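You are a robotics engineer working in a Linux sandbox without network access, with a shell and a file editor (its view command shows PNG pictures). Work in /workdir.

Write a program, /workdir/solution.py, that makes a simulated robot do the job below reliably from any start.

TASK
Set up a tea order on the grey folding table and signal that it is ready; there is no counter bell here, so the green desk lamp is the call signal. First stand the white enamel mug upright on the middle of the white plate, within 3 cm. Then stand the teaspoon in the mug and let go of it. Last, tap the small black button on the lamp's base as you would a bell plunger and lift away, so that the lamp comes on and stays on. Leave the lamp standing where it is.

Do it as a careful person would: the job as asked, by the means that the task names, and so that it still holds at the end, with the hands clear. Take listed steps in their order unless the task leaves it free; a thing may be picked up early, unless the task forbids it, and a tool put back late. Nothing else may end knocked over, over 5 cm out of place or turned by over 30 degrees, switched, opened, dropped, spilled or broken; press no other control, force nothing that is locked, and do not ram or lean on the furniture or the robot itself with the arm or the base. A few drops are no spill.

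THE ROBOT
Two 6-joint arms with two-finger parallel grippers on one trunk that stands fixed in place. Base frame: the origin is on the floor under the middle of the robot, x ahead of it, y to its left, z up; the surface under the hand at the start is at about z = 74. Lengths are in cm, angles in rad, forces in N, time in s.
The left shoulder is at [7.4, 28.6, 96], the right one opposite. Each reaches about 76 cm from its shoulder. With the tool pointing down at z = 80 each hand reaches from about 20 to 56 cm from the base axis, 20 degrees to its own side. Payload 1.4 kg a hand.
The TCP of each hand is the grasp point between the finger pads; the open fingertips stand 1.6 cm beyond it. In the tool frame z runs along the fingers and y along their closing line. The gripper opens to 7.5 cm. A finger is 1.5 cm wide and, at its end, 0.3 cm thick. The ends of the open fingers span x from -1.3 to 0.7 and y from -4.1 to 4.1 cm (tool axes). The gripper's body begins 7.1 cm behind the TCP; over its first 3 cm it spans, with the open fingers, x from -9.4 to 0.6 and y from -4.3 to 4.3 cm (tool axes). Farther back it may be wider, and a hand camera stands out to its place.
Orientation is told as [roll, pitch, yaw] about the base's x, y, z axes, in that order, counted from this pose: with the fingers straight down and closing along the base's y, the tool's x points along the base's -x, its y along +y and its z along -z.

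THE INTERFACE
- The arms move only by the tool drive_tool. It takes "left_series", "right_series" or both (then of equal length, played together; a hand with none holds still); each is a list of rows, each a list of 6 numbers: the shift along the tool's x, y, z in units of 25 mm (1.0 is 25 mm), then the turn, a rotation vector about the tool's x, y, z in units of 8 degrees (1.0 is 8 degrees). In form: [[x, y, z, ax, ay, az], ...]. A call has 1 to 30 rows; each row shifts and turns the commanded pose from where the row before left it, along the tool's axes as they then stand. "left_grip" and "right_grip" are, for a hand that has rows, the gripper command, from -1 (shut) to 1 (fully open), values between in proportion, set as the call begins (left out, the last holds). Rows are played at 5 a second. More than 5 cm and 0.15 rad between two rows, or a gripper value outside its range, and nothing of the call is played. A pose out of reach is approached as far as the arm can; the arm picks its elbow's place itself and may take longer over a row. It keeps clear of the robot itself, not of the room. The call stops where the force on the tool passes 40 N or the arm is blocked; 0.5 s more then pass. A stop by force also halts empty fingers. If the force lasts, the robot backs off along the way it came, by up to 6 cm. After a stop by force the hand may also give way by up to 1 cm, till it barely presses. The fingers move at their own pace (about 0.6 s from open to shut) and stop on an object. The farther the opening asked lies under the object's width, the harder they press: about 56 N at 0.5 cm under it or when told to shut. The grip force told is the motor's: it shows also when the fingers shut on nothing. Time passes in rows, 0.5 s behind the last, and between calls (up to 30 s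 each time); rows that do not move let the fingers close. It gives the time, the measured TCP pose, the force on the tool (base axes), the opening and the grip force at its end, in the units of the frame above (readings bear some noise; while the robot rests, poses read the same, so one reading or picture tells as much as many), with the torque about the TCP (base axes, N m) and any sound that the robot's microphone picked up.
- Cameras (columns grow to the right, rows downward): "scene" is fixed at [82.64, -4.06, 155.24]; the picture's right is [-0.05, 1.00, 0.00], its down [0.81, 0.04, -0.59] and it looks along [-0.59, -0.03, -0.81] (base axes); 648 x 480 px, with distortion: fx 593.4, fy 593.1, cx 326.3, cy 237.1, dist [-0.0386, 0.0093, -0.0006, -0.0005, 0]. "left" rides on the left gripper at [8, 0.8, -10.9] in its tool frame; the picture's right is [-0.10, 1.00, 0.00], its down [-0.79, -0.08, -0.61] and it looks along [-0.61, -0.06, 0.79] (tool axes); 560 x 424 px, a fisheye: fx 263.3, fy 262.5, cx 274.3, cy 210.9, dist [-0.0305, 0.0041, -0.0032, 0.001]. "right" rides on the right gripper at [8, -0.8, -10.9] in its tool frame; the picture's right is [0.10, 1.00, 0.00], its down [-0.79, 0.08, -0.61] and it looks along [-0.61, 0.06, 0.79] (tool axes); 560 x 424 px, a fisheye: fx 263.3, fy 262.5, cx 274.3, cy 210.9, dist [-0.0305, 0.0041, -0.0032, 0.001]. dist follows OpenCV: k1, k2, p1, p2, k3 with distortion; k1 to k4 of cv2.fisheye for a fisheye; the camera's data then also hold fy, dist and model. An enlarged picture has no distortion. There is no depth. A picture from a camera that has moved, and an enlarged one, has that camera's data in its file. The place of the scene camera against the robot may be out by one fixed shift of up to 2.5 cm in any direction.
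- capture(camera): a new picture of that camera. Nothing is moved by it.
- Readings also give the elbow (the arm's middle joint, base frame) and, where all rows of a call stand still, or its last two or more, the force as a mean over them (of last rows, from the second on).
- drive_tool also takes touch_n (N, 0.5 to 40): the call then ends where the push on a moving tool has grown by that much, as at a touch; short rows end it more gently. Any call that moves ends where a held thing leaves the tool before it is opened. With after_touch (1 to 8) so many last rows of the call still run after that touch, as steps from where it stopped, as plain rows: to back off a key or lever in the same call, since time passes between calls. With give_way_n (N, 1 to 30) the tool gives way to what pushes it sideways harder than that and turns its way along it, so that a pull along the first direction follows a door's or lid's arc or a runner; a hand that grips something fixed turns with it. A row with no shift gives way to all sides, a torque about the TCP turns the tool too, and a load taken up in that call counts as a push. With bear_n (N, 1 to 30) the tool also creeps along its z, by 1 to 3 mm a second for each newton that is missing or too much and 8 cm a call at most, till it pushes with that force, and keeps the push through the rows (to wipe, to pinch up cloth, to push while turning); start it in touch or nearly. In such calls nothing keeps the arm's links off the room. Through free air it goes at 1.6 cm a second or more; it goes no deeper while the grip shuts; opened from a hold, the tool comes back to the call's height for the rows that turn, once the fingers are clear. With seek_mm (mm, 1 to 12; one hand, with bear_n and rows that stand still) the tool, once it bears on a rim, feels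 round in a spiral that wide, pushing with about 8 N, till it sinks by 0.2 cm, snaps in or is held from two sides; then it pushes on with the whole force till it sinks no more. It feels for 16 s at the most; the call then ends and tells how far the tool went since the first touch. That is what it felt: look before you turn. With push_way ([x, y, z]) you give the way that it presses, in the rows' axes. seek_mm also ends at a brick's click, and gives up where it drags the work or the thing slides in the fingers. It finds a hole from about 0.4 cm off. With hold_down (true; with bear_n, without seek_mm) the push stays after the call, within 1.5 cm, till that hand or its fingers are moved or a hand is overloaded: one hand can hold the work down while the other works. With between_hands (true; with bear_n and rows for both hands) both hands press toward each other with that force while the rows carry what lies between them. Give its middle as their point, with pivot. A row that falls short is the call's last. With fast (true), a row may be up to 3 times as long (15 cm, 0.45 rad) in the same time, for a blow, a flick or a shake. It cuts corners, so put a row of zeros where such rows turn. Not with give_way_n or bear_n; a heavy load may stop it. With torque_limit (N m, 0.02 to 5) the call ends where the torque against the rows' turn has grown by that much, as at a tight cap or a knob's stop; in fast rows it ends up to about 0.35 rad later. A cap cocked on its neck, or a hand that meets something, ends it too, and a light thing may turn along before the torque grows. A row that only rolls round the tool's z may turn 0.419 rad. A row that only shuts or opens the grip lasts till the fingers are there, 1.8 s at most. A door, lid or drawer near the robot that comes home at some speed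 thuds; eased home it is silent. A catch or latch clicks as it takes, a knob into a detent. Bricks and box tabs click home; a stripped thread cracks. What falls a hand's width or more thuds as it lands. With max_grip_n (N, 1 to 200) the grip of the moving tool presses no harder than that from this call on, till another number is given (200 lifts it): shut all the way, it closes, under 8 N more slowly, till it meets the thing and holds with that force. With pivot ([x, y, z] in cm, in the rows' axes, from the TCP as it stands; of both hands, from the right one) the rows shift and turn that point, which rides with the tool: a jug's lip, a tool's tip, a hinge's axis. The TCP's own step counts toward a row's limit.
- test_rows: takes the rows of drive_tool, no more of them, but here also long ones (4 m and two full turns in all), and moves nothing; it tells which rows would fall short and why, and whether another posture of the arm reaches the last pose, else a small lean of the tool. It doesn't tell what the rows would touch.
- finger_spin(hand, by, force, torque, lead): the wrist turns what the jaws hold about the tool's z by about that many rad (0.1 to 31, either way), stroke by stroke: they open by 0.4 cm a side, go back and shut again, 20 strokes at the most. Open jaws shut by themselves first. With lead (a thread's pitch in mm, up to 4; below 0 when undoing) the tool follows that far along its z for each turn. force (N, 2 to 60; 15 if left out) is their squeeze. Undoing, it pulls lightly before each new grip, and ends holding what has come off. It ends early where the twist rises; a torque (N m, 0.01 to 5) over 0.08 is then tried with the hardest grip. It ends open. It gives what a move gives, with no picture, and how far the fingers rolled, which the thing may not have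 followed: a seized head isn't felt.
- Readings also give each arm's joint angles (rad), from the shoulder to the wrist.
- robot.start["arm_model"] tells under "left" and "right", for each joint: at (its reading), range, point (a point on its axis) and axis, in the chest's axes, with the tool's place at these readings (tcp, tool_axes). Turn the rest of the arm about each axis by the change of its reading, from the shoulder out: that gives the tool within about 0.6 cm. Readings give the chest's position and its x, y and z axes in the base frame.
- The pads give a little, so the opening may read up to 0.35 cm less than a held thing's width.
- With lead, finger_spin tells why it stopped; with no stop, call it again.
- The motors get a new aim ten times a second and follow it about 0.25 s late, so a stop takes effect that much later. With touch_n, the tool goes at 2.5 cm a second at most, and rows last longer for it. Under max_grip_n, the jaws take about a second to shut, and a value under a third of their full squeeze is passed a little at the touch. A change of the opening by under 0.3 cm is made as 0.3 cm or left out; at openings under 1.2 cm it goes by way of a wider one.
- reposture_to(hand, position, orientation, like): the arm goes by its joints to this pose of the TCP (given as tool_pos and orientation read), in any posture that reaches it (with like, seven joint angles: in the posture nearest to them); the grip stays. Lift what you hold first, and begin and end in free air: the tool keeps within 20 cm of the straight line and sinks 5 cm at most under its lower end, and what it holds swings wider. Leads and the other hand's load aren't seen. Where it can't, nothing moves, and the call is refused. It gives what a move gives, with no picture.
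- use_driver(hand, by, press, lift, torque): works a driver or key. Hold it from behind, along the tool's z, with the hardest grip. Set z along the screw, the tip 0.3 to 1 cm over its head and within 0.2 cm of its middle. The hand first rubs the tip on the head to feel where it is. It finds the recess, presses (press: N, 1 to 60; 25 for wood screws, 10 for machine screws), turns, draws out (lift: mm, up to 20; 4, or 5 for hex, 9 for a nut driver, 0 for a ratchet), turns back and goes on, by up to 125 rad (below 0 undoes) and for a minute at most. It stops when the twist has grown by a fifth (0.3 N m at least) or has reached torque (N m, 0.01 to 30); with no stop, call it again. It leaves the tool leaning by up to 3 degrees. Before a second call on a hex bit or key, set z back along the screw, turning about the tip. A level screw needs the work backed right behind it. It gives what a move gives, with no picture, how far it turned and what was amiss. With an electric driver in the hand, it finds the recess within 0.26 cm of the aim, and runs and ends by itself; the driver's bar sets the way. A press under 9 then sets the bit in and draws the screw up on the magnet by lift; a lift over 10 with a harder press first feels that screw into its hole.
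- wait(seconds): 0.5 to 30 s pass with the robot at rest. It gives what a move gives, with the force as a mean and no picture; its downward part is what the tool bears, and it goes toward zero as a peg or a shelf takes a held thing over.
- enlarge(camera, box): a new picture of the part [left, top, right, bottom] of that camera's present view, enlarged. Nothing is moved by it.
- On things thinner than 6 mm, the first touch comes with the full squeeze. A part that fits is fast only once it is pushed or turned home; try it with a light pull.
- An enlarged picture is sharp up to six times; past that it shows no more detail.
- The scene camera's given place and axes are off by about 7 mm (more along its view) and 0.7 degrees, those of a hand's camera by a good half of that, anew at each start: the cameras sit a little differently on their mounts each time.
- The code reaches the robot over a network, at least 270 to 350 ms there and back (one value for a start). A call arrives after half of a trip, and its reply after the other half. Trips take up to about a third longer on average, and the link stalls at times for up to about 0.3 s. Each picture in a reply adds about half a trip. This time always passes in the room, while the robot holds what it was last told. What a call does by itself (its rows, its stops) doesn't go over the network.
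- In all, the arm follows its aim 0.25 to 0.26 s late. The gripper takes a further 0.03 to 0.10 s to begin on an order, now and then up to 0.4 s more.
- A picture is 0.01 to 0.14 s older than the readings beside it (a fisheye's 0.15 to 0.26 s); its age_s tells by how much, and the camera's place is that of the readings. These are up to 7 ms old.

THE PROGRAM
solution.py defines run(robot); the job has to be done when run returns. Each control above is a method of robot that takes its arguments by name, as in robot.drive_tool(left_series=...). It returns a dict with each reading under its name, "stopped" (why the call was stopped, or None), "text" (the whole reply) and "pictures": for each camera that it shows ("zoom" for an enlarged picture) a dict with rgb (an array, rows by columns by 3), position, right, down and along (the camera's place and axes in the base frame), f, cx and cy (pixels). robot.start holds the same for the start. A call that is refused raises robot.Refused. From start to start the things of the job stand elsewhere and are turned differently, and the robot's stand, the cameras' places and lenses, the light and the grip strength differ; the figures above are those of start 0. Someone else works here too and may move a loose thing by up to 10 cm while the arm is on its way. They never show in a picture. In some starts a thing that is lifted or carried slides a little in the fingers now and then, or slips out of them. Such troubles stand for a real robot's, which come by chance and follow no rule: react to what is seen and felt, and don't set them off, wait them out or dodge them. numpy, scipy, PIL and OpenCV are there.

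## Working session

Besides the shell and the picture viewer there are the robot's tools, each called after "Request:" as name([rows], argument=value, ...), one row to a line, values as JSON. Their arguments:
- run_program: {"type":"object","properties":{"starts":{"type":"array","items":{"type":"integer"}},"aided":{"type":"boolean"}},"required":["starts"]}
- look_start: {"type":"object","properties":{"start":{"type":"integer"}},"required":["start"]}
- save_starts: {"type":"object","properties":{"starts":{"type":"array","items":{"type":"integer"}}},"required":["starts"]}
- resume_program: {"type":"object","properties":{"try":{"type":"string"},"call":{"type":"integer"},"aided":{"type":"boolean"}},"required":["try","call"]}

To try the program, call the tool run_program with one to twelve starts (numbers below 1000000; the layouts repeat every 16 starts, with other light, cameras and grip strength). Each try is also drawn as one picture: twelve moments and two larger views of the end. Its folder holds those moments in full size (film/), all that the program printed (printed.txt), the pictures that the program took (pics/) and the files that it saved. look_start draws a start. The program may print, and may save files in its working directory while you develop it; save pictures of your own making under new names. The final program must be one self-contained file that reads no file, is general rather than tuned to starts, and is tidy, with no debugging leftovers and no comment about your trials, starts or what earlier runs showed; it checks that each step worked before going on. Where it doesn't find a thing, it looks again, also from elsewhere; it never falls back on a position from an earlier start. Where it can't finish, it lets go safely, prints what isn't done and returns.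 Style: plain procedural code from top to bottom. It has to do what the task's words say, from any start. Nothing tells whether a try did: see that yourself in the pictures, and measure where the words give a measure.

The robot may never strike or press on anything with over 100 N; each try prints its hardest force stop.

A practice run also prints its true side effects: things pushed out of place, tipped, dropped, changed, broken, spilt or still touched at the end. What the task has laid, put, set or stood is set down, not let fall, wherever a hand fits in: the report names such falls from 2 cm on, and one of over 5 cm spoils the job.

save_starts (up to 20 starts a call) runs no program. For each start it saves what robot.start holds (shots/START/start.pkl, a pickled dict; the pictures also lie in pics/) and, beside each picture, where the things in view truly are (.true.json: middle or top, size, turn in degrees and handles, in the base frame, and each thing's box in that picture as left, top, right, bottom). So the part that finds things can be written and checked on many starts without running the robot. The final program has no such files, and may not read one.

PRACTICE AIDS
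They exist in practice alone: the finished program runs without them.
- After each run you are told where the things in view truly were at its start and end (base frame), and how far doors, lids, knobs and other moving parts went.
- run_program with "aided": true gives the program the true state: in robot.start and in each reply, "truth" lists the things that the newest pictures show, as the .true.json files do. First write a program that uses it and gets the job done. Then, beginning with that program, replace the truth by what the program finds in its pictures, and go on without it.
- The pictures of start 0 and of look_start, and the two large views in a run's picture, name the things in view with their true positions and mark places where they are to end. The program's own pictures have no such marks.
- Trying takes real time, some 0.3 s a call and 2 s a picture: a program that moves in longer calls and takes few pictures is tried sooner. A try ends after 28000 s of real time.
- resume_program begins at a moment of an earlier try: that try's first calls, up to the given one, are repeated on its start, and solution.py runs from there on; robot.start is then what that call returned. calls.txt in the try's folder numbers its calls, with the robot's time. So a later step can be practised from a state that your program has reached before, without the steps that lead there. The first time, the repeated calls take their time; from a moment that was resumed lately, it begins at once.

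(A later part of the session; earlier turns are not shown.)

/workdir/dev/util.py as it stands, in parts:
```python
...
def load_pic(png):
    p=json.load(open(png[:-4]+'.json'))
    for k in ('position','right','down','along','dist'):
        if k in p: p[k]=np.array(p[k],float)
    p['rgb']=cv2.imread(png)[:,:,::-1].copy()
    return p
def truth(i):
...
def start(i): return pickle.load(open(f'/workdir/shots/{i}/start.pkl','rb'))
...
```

View /workdir/pics/a.png

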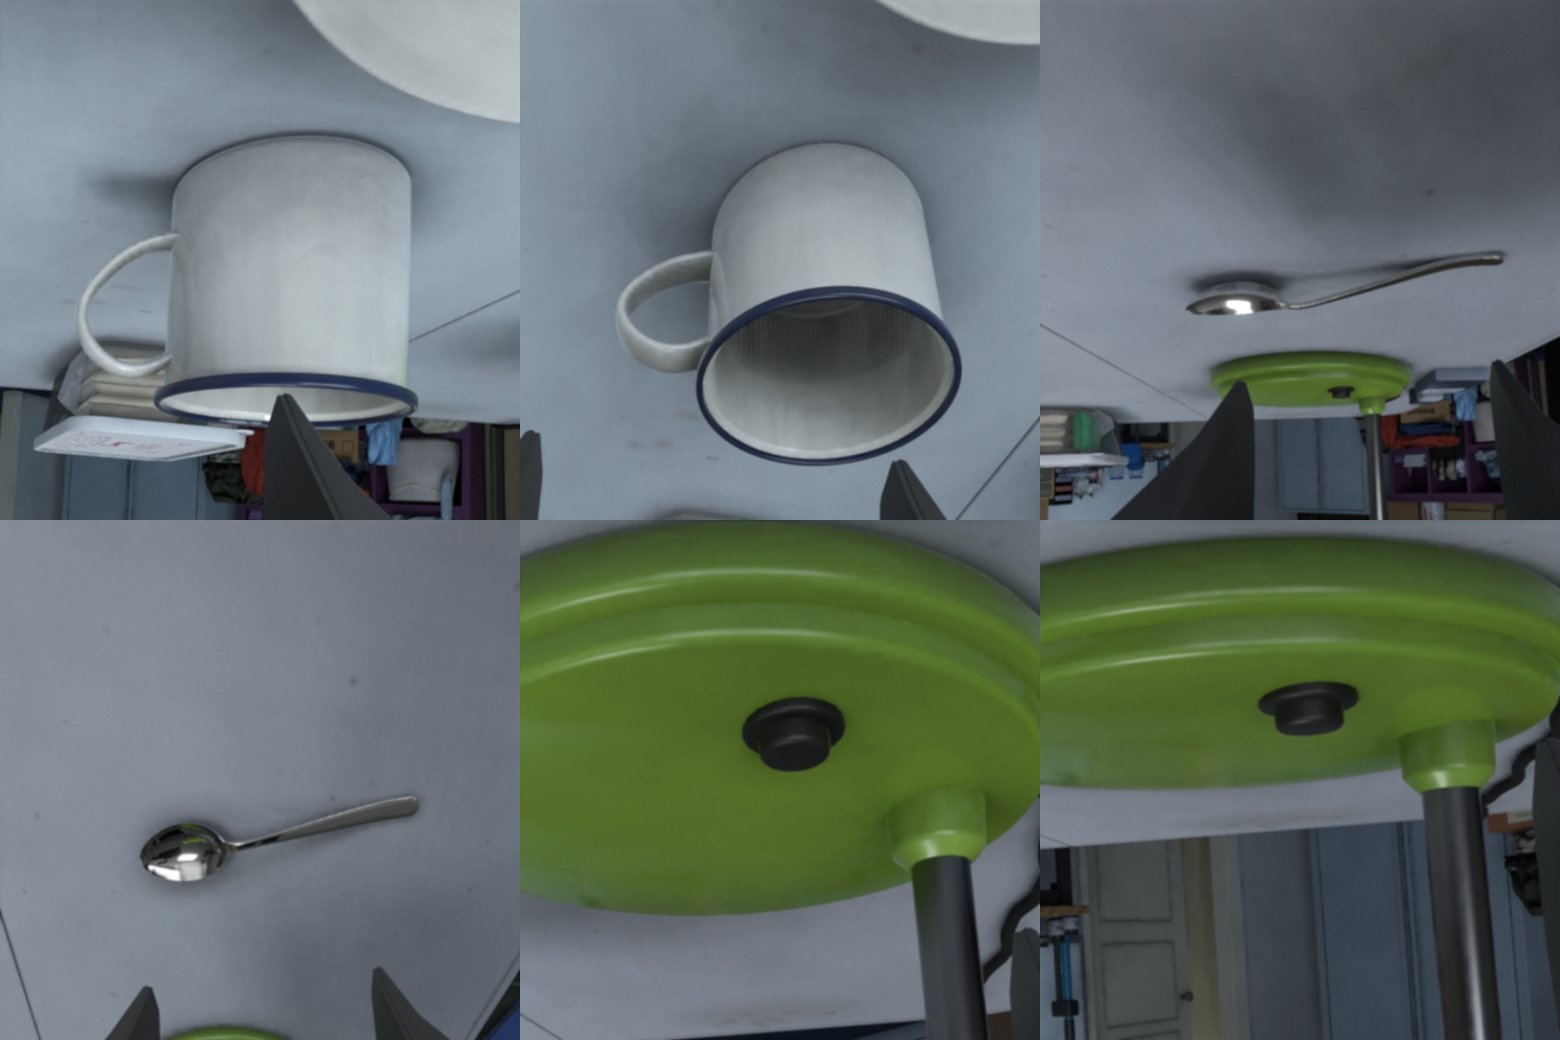

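```bash
mkdir -p /workdir/src; cd /workdir/src; cat > 1_head.py <<'EOF'
"""Tea order: mug onto the plate, teaspoon into the mug, then tap the lamp on.

Lengths are in cm. A pose is [x, y, z, heading, pitch, roll] with angles in degrees;
a positive pitch leans the fingers toward the heading.
"""
import cv2
import numpy as np
from scipy.optimize import least_squares
from scipy.spatial.transform import Rotation

UP = np.array([0.0, 0.0, 1.0])
TABLE = 74.0

# The robot.
SIDE = {'left': 1.0, 'right': -1.0}
OTHER = {'left': 'right', 'right': 'left'}
TOOL_DOWN = np.diag([-1.0, 1.0, -1.0])
UPPER_ARM, FOREARM, WRIST_LINK = 26.4, 25.22, 7.38
WRIST_TO_TCP = np.array([4.33, 0.0, 16.7])
JOINT_MIN = np.array([-2.5, -1.5, 0.24, -1.536, -1.536, -2.059])
JOINT_MAX = np.array([2.5, 2.0, 3.054, 1.536, 1.536, 2.059])
CAMERA_IN_TOOL = np.array([8.0, 0.0, -10.9])
FULL_OPENING = 7.5
# Balls (x, y from the pad, z, radius) that fill one finger, tip first.
FINGER = [(-0.3, 0.15, 1.0, 0.6), (0.1, 0.4, -1.0, 0.6), (-1.2, 0.4, -1.0, 0.6), (0.0, 0.9, -3.0, 0.8),
          (-2.4, 0.7, -3.0, 0.7), (-0.2, 1.7, -5.0, 0.9), (-4.5, 0.9, -5.0, 0.8), (-0.2, 2.6, -6.8, 0.9),
          (-4.5, 1.6, -6.8, 0.9), (-8.4, 1.1, -6.6, 0.9)]
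FINGER_END_BALLS = 10
# Balls (x, y, z, radius) that fill the gripper's body, its motor and the camera on its bracket.
PALM = [(x, y, -8.4, 1.4) for x in (-8.3, -4.4, -0.5) for y in (-3.2, 0.0, 3.2)] + [
    (-8.3, 0, -11.0, 1.8), (-4.3, 0, -12.0, 3.2), (-4.3, 0, -15.5, 3.2),
    (2.0, 0, -13.0, 1.0), (5.0, 0, -12.4, 1.0), (8.6, 0, -11.7, 2.2)]

# The things: radius and height above the table of the rim by which each is seen.
RIM = {'plate': (9.95, 1.9), 'mug': (4.15, 7.8)}
PLATE_FLOOR = 0.7
MUG_FLOOR = 0.5
# Points (from the mug's axis, below its rim) along the outer part of its handle.
HANDLE = np.array([(5.4, 0.7), (6.2, 0.9), (6.9, 1.5), (7.3, 2.5), (7.1, 3.5), (6.5, 4.4)])
# The lamp in its own frame, as cones (from, to, radius, radius): foot, stem and neck, shade.
LAMP_FOOT = ((0, 0, 0), (0, 0, 2.2), 8.8, 8.3)
LAMP_NECK = [((0, 5.4, 0), (0, 5.4, 14), 1.2, 1.0), ((0, 5.6, 13.5), (0.8, 0.3, 20.8), 1.0, 1.0),
             ((0.8, 0.5, 20.6), (2.2, -4.6, 24.6), 1.0, 1.0)]
LAMP_SHADE = [((2.3, -4.6, 29.2), (3.2, -8.2, 24.6), 2.5, 2.8), ((3.2, -8.2, 24.6), (3.7, -10.2, 22.0), 3.0, 4.4),
              ((3.7, -10.2, 22.0), (4.6, -13.5, 17.7), 4.4, 5.3)]
BUTTON_ON_LAMP = np.array([-5.0, 2.0, 2.5])
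BUTTON_TOP = 3.0
# The teaspoon as it lies, from its middle toward the bowl: (place, height, half width).
SPOON = np.array([(-6.6, 0.15, 0.45), (-5.5, 0.2, 0.48), (-4.5, 0.3, 0.45), (-3.5, 0.45, 0.4), (-2.5, 0.6, 0.35),
                  (-1.5, 0.8, 0.3), (-0.5, 0.95, 0.25), (0.5, 1.15, 0.2), (1.5, 1.25, 0.2),
                  (3.2, 0.9, 1.1), (4.0, 0.8, 1.4), (4.8, 0.8, 1.45), (5.6, 0.8, 1.3), (6.3, 0.8, 0.95)])
SPOON_HALF = 7.0


class GiveUp(Exception):
    """A step that cannot be done."""


# ---------------------------------------------------------------- geometry

def turn(vector):
    return cv2.Rodrigues(np.asarray(vector, float))[0]


def unit(v):
    return v / np.linalg.norm(v, axis=-1, keepdims=True)


def level(degrees):
    """Level unit vectors with these headings."""
    a = np.radians(degrees)
    return np.stack([np.cos(a), np.sin(a), np.zeros_like(a)], -1)


def heading_of(v):
    return np.degrees(np.arctan2(v[..., 1], v[..., 0]))


def wrap(degrees):
    return (degrees + 180.0) % 360.0 - 180.0


def grid(*ranges):
    """Every combination of the ranges, one to a row."""
    return np.stack(np.meshgrid(*ranges, indexing='ij'), -1).reshape(-1, len(ranges)).astype(float)


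def axes_of(poses):
    angles = np.asarray(poses, float)[..., [5, 4, 3]] * [1, -1, 1]
    return Rotation.from_euler('xyz', angles, degrees=True).as_matrix() @ TOOL_DOWN


def poses_with(point_in_tool, place, heading, pitch):
    """The poses that bring a point of the tool to a place."""
    heading, pitch = np.broadcast_arrays(np.asarray(heading, float), pitch)
    angles = np.stack([heading, pitch, np.zeros_like(heading)], -1)
    R = axes_of(np.concatenate([angles, angles], -1))
    return np.concatenate([place - np.einsum('...ij,...j->...i', R, point_in_tool), angles], -1)


def shifted(poses, by):
    poses = np.array(poses, float)
    poses[..., :3] += by
    return poses


def between(a, b, step=2.5, degrees=6.0):
    """Poses from just after a up to b."""
    n = np.ceil(max(np.linalg.norm(b[:3] - a[:3]) / step, np.linalg.norm(b[3:] - a[3:]) / degrees, 1))
    return np.linspace(a, b, int(n) + 1)[1:]


EOF
cat > 2_arm.py <<'EOF'
# ---------------------------------------------------------------- the arm and what it must keep clear of

def solve_arm(hand, P, R):
    """For tool places P and axes R: the room left to the joint limits, and each joint's axis and point."""
    root = np.array([6.0, 30.0 * SIDE[hand], 96.0])
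    wrist, z = P - R @ WRIST_TO_TCP, R[:, :, 2]
    swing = heading_of(wrist - root)
    out, side = level(swing), level(swing + 90)
    lean = np.arctan2((z * out).sum(1), -z[:, 2])
    along = np.sin(lean)[:, None] * out - np.cos(lean)[:, None] * UP
    front = np.cross(along, side)
    shoulder, knuckle = root + 2.0 * out, wrist - WRIST_LINK * along
    r, h = ((knuckle - shoulder) * out).sum(1), knuckle[:, 2] - root[2]
    bend = np.arccos(np.clip((r * r + h * h - UPPER_ARM ** 2 - FOREARM ** 2) / (2 * UPPER_ARM * FOREARM), -1, 1))
    lift = np.arctan2(r, h) - np.arctan2(FOREARM * np.sin(bend), UPPER_ARM + FOREARM * np.cos(bend))
    elbow = shoulder + UPPER_ARM * (np.sin(lift)[:, None] * out + np.cos(lift)[:, None] * UP)
    q = np.c_[np.radians(swing), lift, bend + 0.24, np.pi - lean - lift - bend - 0.24,
              np.arcsin(np.clip((z * side).sum(1), -1, 1)),
              np.arctan2(-(R[:, :, 1] * front).sum(1), -(R[:, :, 0] * front).sum(1))]
    room = np.minimum(q - JOINT_MIN, JOINT_MAX - q)
    room[:, 2] = np.minimum(room[:, 2], (UPPER_ARM + FOREARM - np.hypot(r, h)) / 10)
    return (room.min(1), np.stack([UP + 0 * out, side, side, side, front, z], 1),
            np.stack([root + 0 * out, shoulder, elbow, knuckle, wrist, wrist], 1))


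def joint_error(hand, P, R, error):
    """The shift and turn of the tool that six joint offsets and a height offset bring about."""
    _, axes, points = solve_arm(hand, P, R)
    return error[:6] @ np.cross(axes, P[:, None] - points) + error[6] * UP, error[:6] @ axes


def arm_balls(hand, poses, opening):
    """Balls that fill the hand and forearm at each pose, their radii, and the room to the joint limits."""
    P, R = poses[:, :3], axes_of(poses)
    room, axes, points = solve_arm(hand, P, R)
    own = np.array([(x, s * (opening / 2 + y), z, r) for x, y, z, r in FINGER for s in (-1, 1)] + PALM)
    links = [points[:, 2] + t * (points[:, 3] - points[:, 2]) for t in np.linspace(0, 1, 6)]
    links += [points[:, 4], points[:, 4] + 4.0 * axes[:, 4]]
    X = np.concatenate([P[:, None] + np.einsum('nij,bj->nbi', R, own[:, :3]), np.stack(links, 1)], 1)
    return X, np.r_[own[:, 3], np.full(len(links), 4.2)], room


def cone_gap(X, a, b, radius_a, radius_b):
    """How far points lie outside a solid cone with flat ends."""
    a, b = np.asarray(a, float), np.asarray(b, float)
    length = np.linalg.norm(b - a)
    s = (X - a) @ (b - a) / length
    radius = radius_a + (radius_b - radius_a) * np.clip(s / length, 0, 1)
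    off, end = np.sqrt(np.maximum(((X - a) ** 2).sum(-1) - s * s, 0)) - radius, np.maximum(-s, s - length)
    return np.hypot(np.maximum(off, 0), np.maximum(end, 0)) + np.minimum(np.maximum(off, end), 0)


def lamp_point(lamp, point):
    """A point of the lamp's own frame in the base frame; lamp is [x, y, heading]."""
    return np.array([lamp[0], lamp[1], TABLE]) + np.asarray(point) @ turn(np.radians(lamp[2]) * UP).T


def gaps_to_things(X, world):
    """The distance of points from each thing that is known."""
    gaps = {'table': X[..., 2] - TABLE,
            'trunk': np.hypot(np.maximum(X[..., 0] - 17.0, 0), np.maximum(X[..., 2] - 86.0, 0))}
    if 'plate' in world:
        gaps['plate'] = cone_gap(X, world['plate'] - 2 * UP, world['plate'], 10.0, 10.0)
    if 'mug' in world:
        mug = world['mug']
        gaps['mug'] = cone_gap(X, mug - 8 * UP, mug + 0.2 * UP, 4.1, 4.3)
        if 'handle' in world:
            loop, across = mug + 5.2 * level(world['handle']) - 3 * UP, 0.7 * level(world['handle'] + 90)
            gaps['handle'] = cone_gap(X, loop - across, loop + across, 2.4, 2.4)
        if 'spoon stands' in world:
            gaps['spoon'] = cone_gap(X, mug, mug + 4.5 * UP, 4.5, 6.5)
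    if 'lamp' in world:
        L = (X - lamp_point(world['lamp'], (0, 0, 0))) @ turn(np.radians(world['lamp'][2]) * UP)
        gaps['foot'] = cone_gap(L, *LAMP_FOOT)
        gaps['lamp'] = np.min([cone_gap(L, *part) for part in LAMP_NECK + LAMP_SHADE], 0) - 1.0
    return gaps


EOF
cat > 3_see.py <<'EOF'
# ---------------------------------------------------------------- pictures

def project(pic, X):
    """The pixels at which a picture shows points."""
    x, y, z = np.moveaxis((X - pic['position']) @ pic['axes'].T, -1, 0)
    k = pic['dist']
    if pic['model'] == 'fisheye':
        r = np.hypot(x, y) + 1e-9
        angle = np.arctan2(r, z)
        a2 = np.minimum(angle * angle, 2.0)
        scale = angle * (1 + a2 * (k[0] + a2 * (k[1] + a2 * (k[2] + a2 * k[3])))) / r
        u, v = x * scale, y * scale
    else:
        u, v = x / np.maximum(z, 1.0), y / np.maximum(z, 1.0)
        r2 = np.minimum(u * u + v * v, 2.0)
        scale = 1 + r2 * (k[0] + r2 * (k[1] + r2 * k[4]))
        u, v = (u * scale + 2 * k[2] * u * v + k[3] * (r2 + 2 * u * u),
                v * scale + 2 * k[3] * u * v + k[2] * (r2 + 2 * v * v))
    return np.stack([pic['f'] * u + pic['cx'], pic['fy'] * v + pic['cy']], -1)


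def prepare(raw, camera, reading):
    """A picture with its maps of brightness, warmth and greenness, placed as the robot tells."""
    log = np.log(cv2.GaussianBlur(raw['rgb'].astype(np.float32), (0, 0), 0.7) + 8)
    red, green, blue = log[..., 0], log[..., 1], log[..., 2]
    pic = {'camera': camera, 'f': raw['f'], 'fy': raw.get('fy', raw['f']), 'cx': raw['cx'], 'cy': raw['cy'],
           'model': raw.get('model'), 'dist': raw.get('dist', np.zeros(5)),
           'position': np.array(raw['position'], float), 'axes': np.array([raw['right'], raw['down'], raw['along']]),
           'maps': np.dstack([log.mean(2), red - blue, green - (red + blue) / 2])}
    pic['told'] = pic['position'], pic['axes']
    if camera in SIDE:
        pose = read_pose(reading, camera)
        pic['tool'], pic['opening'] = (pose[:3], axes_of(pose)), reading[camera + '_opening']
    return pic


def corrected(pic, errors):
    """The picture with its camera where the calibration puts it."""
    position, axes = pic['told']
    error = errors[pic['camera']]
    if pic['camera'] == 'scene':
        return dict(pic, position=position + error[:3], axes=axes @ turn(error[3:]).T)
    P, R = pic['tool']
    shift, spin = joint_error(pic['camera'], P[None], R[None], error)
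    spin = turn(spin[0])
    return dict(pic, position=P + shift[0] + spin @ (position + R @ error[7:10] - P),
                axes=axes @ (spin @ turn(R @ error[10:])).T, hand=(P + shift[0], spin @ R))


def at_pixels(image, px):
    """Values of an image at any array of pixels."""
    n = px[..., 0].size
    flat = np.resize(px.astype(np.float32), (n // 1024 + 1, 1024, 2))
    values = cv2.remap(image, flat, None, cv2.INTER_LINEAR, borderMode=cv2.BORDER_REPLICATE)
    return values.reshape((-1,) + image.shape[2:])[:n].reshape(px.shape[:-1] + image.shape[2:])


def in_view(pic, px):
    return ((px > 3) & (px < np.array(pic['maps'].shape[1::-1]) - 4)).all(-1)


def top_view(pic, centre, half, cell):
    """The maps resampled on a level square, with x along the rows and y along the columns."""
    steps = np.arange(-half, half + 1) * cell
    X = (grid(steps, steps, [0]) + centre).reshape(len(steps), len(steps), 3)
    return at_pixels(pic['maps'], project(pic, X)), X


def pixels_per_cm(pic, X):
    return pic['f'] / np.linalg.norm(X - pic['position'], axis=-1)


# ---------------------------------------------------------------- the rims of plate and mug

def vote_for_rim(pic, kind, centre, reach):
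    """The place within reach of centre where a level rim of this kind fits the picture best."""
    radius, cell = RIM[kind][0], 0.35
    slack = 0.12 * radius
    half, pad = int(reach / cell), int((radius + slack) / cell) + 4
    view, X = top_view(pic, centre, half + pad, cell)
    votes = np.zeros((2 * half + 1, 2 * half + 1))
    for u in level(np.arange(0, 360, 11.25)):
        gap = max(0.45, 2.2 / np.linalg.norm(project(pic, centre + u) - project(pic, centre))) / cell
        inner, outer = (cv2.warpAffine(view, np.array([[1, 0, s * gap * u[1]], [0, 1, s * gap * u[0]]]),
                                       view.shape[:2], borderMode=cv2.BORDER_REPLICATE) for s in (1, -1))
        if kind == 'mug':
            edge = (np.minimum(inner[..., 0], outer[..., 0]) - view[..., 0]) / 0.3
            edge = np.minimum(edge, 1) * np.clip((inner[..., 1] - view[..., 1]) / 0.05, 0, 1)
        else:
            step = inner - outer
            edge = np.minimum(step[..., 1] / 0.1, step[..., 0] / 0.1 + 1) * (step[..., 1] < 0.3)
        edge = np.clip(edge, 0, 1) * (np.abs(inner[..., 2]) < 0.15)
        best = 0
        for off in np.arange(-slack, slack + 0.01, 0.3):
            i, j = np.round(pad + u[:2] * (radius + off) / cell).astype(int)
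            best = np.maximum(best, edge[i:i + len(votes), j:j + len(votes)] * (1 - 0.25 * abs(off) / slack))
        votes += best
    i, j = np.unravel_index(votes.argmax(), votes.shape)
    return X[pad + i, pad + j]


def rim_points(kind, rim):
    """Points round a rim, which is given as its centre and its turn about x and y."""
    return rim[:3] + RIM[kind][0] * level(np.arange(0, 360, 5)) @ turn([rim[3], rim[4], 0]).T


def rim_edges(pic, kind, rim, span):
    """Search across an expected rim: which of its points show an edge, at which pixel, and the way across."""
    X = rim_points(kind, rim)
    px = project(pic, X)
    across = unit((np.roll(px, -1, 0) - np.roll(px, 1, 0))[:, ::-1] * [1, -1] + 1e-9)
    across *= np.sign(((px - px.mean(0)) * across).sum())
    scale = pixels_per_cm(pic, X)[:, None]
    width = np.maximum(0.4 * scale, 2.2)
    steps = np.linspace(-1, 1, 61) * np.maximum(span * scale, 2.5)

    def beside(off):
        return at_pixels(pic['maps'], px[:, None] + (steps + off)[..., None] * across[:, None])

    inner, middle, outer = beside(-width), beside(0), beside(width)
    if kind == 'mug':
        edge = (np.minimum(inner, outer) - middle)[..., 0] / 0.4
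        edge *= np.maximum(inner, outer)[..., 1] > middle[..., 1] + 0.02
    else:
        step = beside(-1.3) - beside(1.3)
        edge = np.minimum(step[..., 0], 1.0) / 0.4 + step[..., 1] / 0.15
        edge *= (np.abs(inner[..., 2]) < 0.15) & ((inner - outer)[..., 0] > -0.15)
    top = edge.max(1)
    near = np.abs(steps - np.take_along_axis(steps, edge.argmax(1)[:, None], 1)) < width
    weight = np.clip(edge - 0.6 * top[:, None], 0, None) * near
    px = px + across * ((weight * steps).sum(1) / (weight.sum(1) + 1e-9))[:, None]
    which = np.flatnonzero((top > 0.3) & in_view(pic, px))
    return which, px[which], across[which]


def fit_rim(pics, kind, rim, leeway):
    """Fit a rim to pictures, starting from rim and straying from it by about leeway.

    Gives the rim, the share of it that each picture shows, and the edges found in each.
    """
    expected, radius = np.array(rim, float), RIM[kind][0]
    for span in (0.5 + 0.1 * radius, 0.3 + 0.06 * radius, 0.5, 0.35):
        edges = [rim_edges(pic, kind, rim, span) for pic in pics]

        def misfits(rim):
            X = rim_points(kind, rim)
            return [((project(pic, X[which]) - px) * across).sum(1) for pic, (which, px, across) in zip(pics, edges)]

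        rim = least_squares(lambda r: np.concatenate(misfits(r) + [(r - expected) / leeway]), rim,
                            loss='cauchy', f_scale=2 * span, max_nfev=20).x
    near = [np.abs(m) < max(0.8, 0.1 * pixels_per_cm(pic, rim[:3])) for pic, m in zip(pics, misfits(rim))]
    edges = [tuple(part[good] for part in edge) for edge, good in zip(edges, near)]
    return rim, np.array([good.sum() / 72 for good in near]), edges


def standing_rim(kind, place):
    return np.array([place[0], place[1], TABLE + RIM[kind][1], 0.0, 0.0])


# ---------------------------------------------------------------- the lamp and its button

def lamp_surface():
    """Points just inside the green surfaces of the lamp, in its own frame."""
    ring = level(np.arange(0, 360, 30))
    points = [8.3 * ring + 0.9 * UP, 8.3 * level(np.arange(15, 360, 30)) + 0.9 * UP, 4.0 * ring[::2] + 2 * UP]
    for a, b, _, radius in LAMP_SHADE:
        axis = unit(np.subtract(b, a))
        u = unit(np.cross(axis, UP))
        points.append(b - 0.4 * axis + (radius - 0.4) * ring[:, :2] @ [u, np.cross(axis, u)])
    return np.vstack(points + [LAMP_SHADE[0][0]])


def find_lamp(pics):
    """The lamp's [x, y, heading] that puts most of its surface on green, or None."""
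    surface = lamp_surface()
    greens = [((pic['maps'][..., 2] > 0.2) & (pic['maps'][..., 1] > 0.25)).astype(np.float32) for pic in pics]
    tries = grid(np.arange(25, 85, 3.0), np.arange(-45, 45, 3.0), np.arange(-180, 180, 30))
    for step in (3.0, 1.2, 0.5, 0.2):
        c, s = level(tries[:, 2, None])[..., 0], level(tries[:, 2, None])[..., 1]
        X = np.stack([tries[:, :1] + c * surface[:, 0] - s * surface[:, 1],
                      tries[:, 1:2] + s * surface[:, 0] + c * surface[:, 1], TABLE + surface[:, 2] + 0 * c], -1)
        shares = []
        for pic, green in zip(pics, greens):
            px = project(pic, X)
            soft = cv2.GaussianBlur(green, (0, 0), 0.5 * step * pixels_per_cm(pic, X.mean((0, 1))))
            shares.append((at_pixels(soft, px) * in_view(pic, px)).mean(1))
        best = np.sum(shares, 0).argmax()
        lamp = tries[best]
        around = np.linspace(-1.2, 1.2, 7) * step
        tries = lamp + grid(around, around, 7 * around)
    return lamp if np.max(shares, 0)[best] > 0.3 else None


def find_button(pic, near, reach):
    """Where the picture shows a dark spot of the button's size ringed by green, or None."""
    cell = 0.08
    view, X = top_view(pic, near, int(reach / cell), cell)
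    green = view[..., 2] > 0.25
    if green.mean() < 0.1:
        return None
    dull = (view[..., 2] < 0.5 * np.median(view[..., 2][green])).astype(np.uint8)
    count, labels, stats, _ = cv2.connectedComponentsWithStats(dull)
    for k in range(1, count):
        left, top, width, height, area = stats[k]
        inside = min(left, top) > 0 and max(left + width, top + height) < len(view)
        if inside and 1.5 < area * cell ** 2 < 6.5 and max(width, height) * cell < 4.0:
            if np.median(view[..., 0][labels == k]) < np.median(view[..., 0][green]):
                return X[labels == k].mean(0)
    return None


# ---------------------------------------------------------------- calibration

def fingertip_in_tool(opening, side):
    return np.array([0.2, side * (opening / 2 + 0.15), 1.5])


def find_fingertip(pic, side):
    """The pixel of the tip of an open finger, where it stands dark against something light."""
    P, R = pic['tool']
    u, v = project(pic, P + R @ fingertip_in_tool(pic['opening'], side)).astype(int)
    patch = pic['maps'][v - 30:v + 46, u - 30:u + 31, 0]
    dark, light = np.percentile(patch[-12:], 15), np.median(patch[:20])
    if light - dark < 0.4:
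        return None
    finger = cv2.morphologyEx((patch < (dark + light) / 2).astype(np.uint8), cv2.MORPH_OPEN, np.ones((3, 3)))
    _, labels, stats, _ = cv2.connectedComponentsWithStats(finger)
    k = np.bincount(labels[-1], finger[-1]).argmax()
    rows, columns = np.nonzero(labels == k)
    tip = rows <= rows.min() + 2
    if k == 0 or rows.min() == 0 or tip.sum() > 24:
        return None
    return np.array([u - 30 + columns[tip].mean(), v - 30 + rows.min()])


EOF
cat > ../dev/load.py <<'EOF'
import sys,glob; sys.path.insert(0,'/workdir/dev')
from util import load_pic,truth,start,dots,circ,pickle,os,json
from util import grid as sheet
for _f in sorted(glob.glob('/workdir/src/[0-9]_*.py')): exec(compile(open(_f).read(),_f,'exec'))
np.set_printoptions(linewidth=200,suppress=True)
EOF
cat > 5_move.py <<'EOF'
def read_pose(reading, hand):
    roll, pitch, yaw = np.degrees(reading[hand + '_orientation'])
    return np.r_[reading[hand + '_tool_pos'], yaw, -pitch, roll]
EOF
cd ..; cat > dev/t1.py <<'EOF'
from load import *
import time
D={(h,sd):[] for h in SIDE for sd in (-1,1)}
for i in range(20):
    s=start(i);T=truth(i); pics=[prepare(s['pictures'][c],c,s) for c in ('scene','left','right')]
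    t=time.time(); L=find_lamp(pics); t=time.time()-t
    out=f"{i} lamp {(L-np.r_[T['desk lamp']['centre'][:2],0]).round(1)} {t:.1f}s"
    for p in pics:
        out+=' |'+p['camera'][0]
        for k,n in (('plate','side plate'),('mug','enamel mug')):
            c=vote_for_rim(p,k,standing_rim(k,[50,-5])[:3],32)
            rim,sh,e=fit_rim([p],k,np.r_[c,0,0],np.array([3,3,2,.08,.08]))
            out+=f" {np.linalg.norm(rim[:2]-T[n]['centre'][:2]):4.1f}/{sh[0]:.2f}"
        b=find_button(p,lamp_point(L,BUTTON_ON_LAMP),7)
        out+=' b  - ' if b is None else f" b{np.linalg.norm(b[:2]-T['lamp button']['centre'][:2]):4.1f}"
        if p['camera'] in SIDE:
            for sd in (-1,1):
                f=find_fingertip(p,sd); P,R=p['tool']
                if f is not None: D[p['camera'],sd].append(f-project(p,P+R@fingertip_in_tool(7.5,sd)))
    print(out)
for k,v in D.items(): print(k,len(v),np.mean(v,0).round(1),np.std(v,0).round(1))
EOF
cd dev; python3 t1.py
```

```text
0 lamp [-0.1 -2.3  1.4] 0.2s |s  2.2/1.00  1.7/0.93 b  -  |l  1.5/1.00 33.3/0.40 b  -  |r  1.2/1.00  1.6/0.69 b  - 
1 lamp [-0.6  0.   6.7] 0.2s |s  2.0/0.94  3.8/0.92 b 0.9 |l  1.2/1.00 38.1/0.39 b 0.8 |r  0.6/1.00 35.9/0.43 b  - 
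2 lamp [ 1.2  0.9 -1.7] 0.1s |s  1.3/1.00  2.6/0.74 b 0.8 |l  2.6/1.00 33.1/0.40 b 3.8 |r  1.2/1.00 31.3/0.44 b  - 
3 lamp [ 1.1  1.  -2.8] 0.2s |s  0.2/0.96  1.8/0.90 b 0.8 |l  2.1/0.72  3.0/0.38 b 2.7 |r  0.7/0.90  1.4/0.83 b  - 
4 lamp [-0.8 -0.3  1.4] 0.3s |s  1.5/0.97  2.6/0.88 b 1.1 |l  2.3/0.81 44.3/0.25 b  -  |r  3.5/0.97 41.0/0.36 b  - 
5 lamp [ 1.9 -1.  -5.6] 0.4s |s  1.6/1.00  6.3/0.71 b 2.6 |l  5.4/0.68 47.7/0.29 b 2.9 |r  1.8/0.72 35.3/0.35 b  - 
6 lamp [ 0.6  5.2 -2. ] 0.2s |s  2.2/0.97  3.0/0.78 b  -  |l  0.8/1.00 36.8/0.46 b  -  |r  1.4/1.00 44.3/0.18 b  - 
7 lamp [-1.3 -1.   2.8] 0.2s |s  1.8/1.00  2.9/0.79 b  -  |l  1.9/0.88 36.5/0.40 b  -  |r  0.7/1.00 33.2/0.43 b  - 
8 lamp [-2.9 -0.   2. ] 0.2s |s  1.4/0.64  2.4/0.64 b 1.1 |l  1.5/0.94 38.1/0.44 b  -  |r  2.1/1.00  2.5/0.43 b  - 
9 lamp [-0.3 -0.5 -3.1] 0.2s |s  1.4/1.00  2.2/0.79 b 4.3 |l  2.4/0.88 36.0/0.36 b  -  |r  0.7/1.00 37.0/0.42 b  - 
10 lamp [ 1.  -0.4 -3.4] 0.1s |s  2.1/0.92 26.4/0.56 b  -  |l  0.7/0.93 38.9/0.36 b 0.1 |r  2.1/1.00 37.7/0.39 b  - 
11 lamp [2.5 2.6 6.4] 0.2s |s  0.2/0.54  1.0/0.93 b  -  |l  0.8/0.86 37.0/0.36 b 1.0 |r  1.3/1.00 35.0/0.43 b  - 
12 lamp [-0.5  3.6  1.4] 0.2s |s  1.5/1.00  1.2/0.71 b 3.6 |l  1.7/1.00 34.1/0.44 b 0.4 |r  1.6/1.00  3.0/0.82 b  - 
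13 lamp [ 1.7 -0.5  0.3] 0.2s |s  1.4/0.88  0.9/0.38 b 1.1 |l  3.1/0.60  3.8/0.61 b  -  |r  1.0/0.72 48.3/0.31 b  - 
14 lamp [-0.2  1.2 -5.3] 0.2s |s  1.2/1.00  0.5/0.76 b  -  |l  1.5/1.00 35.7/0.50 b 0.9 |r  1.3/0.99  2.5/0.88 b 2.8
15 lamp [-0.5  0.1  4.8] 0.2s |s  1.3/0.96  2.6/0.75 b  -  |l  1.9/0.99 39.6/0.42 b 1.5 |r  0.7/1.00 29.5/0.40 b  - 
16 lamp [-0.5 -5.  16.6] 0.2s |s  1.0/1.00 10.2/0.44 b 0.6 |l  1.5/1.00 34.1/0.46 b 1.2 |r  3.7/1.00 36.4/0.38 b  - 
17 lamp [0.5 0.2 2.8] 0.2s |s  1.3/0.88  1.6/0.57 b  -  |l  1.1/1.00 36.9/0.40 b 0.2 |r  0.7/1.00 35.8/0.42 b  - 
18 lamp [ 1.5  4.1 -1.4] 0.2s |s  2.2/1.00  0.7/0.82 b 3.4 |l  2.2/1.00 31.4/0.39 b  -  |r  1.4/1.00 31.1/0.46 b  - 
19 lamp [1.3 1.  0. ] 0.2s |s  2.8/1.00  4.0/0.92 b 1.2 |l  1.7/0.67 38.2/0.25 b  -  |r  1.2/0.97 46.4/0.15 b  - 
('left', -1) 20 [-3.6 -7. ] [5.2 5.3]
('left', 1) 14 [ 2.2 -8.3] [4.3 6.1]
('right', -1) 20 [-0.5 -4. ] [4.2 3.7]
('right', 1) 20 [ 1.3 -3.4] [4.  3.3]
```

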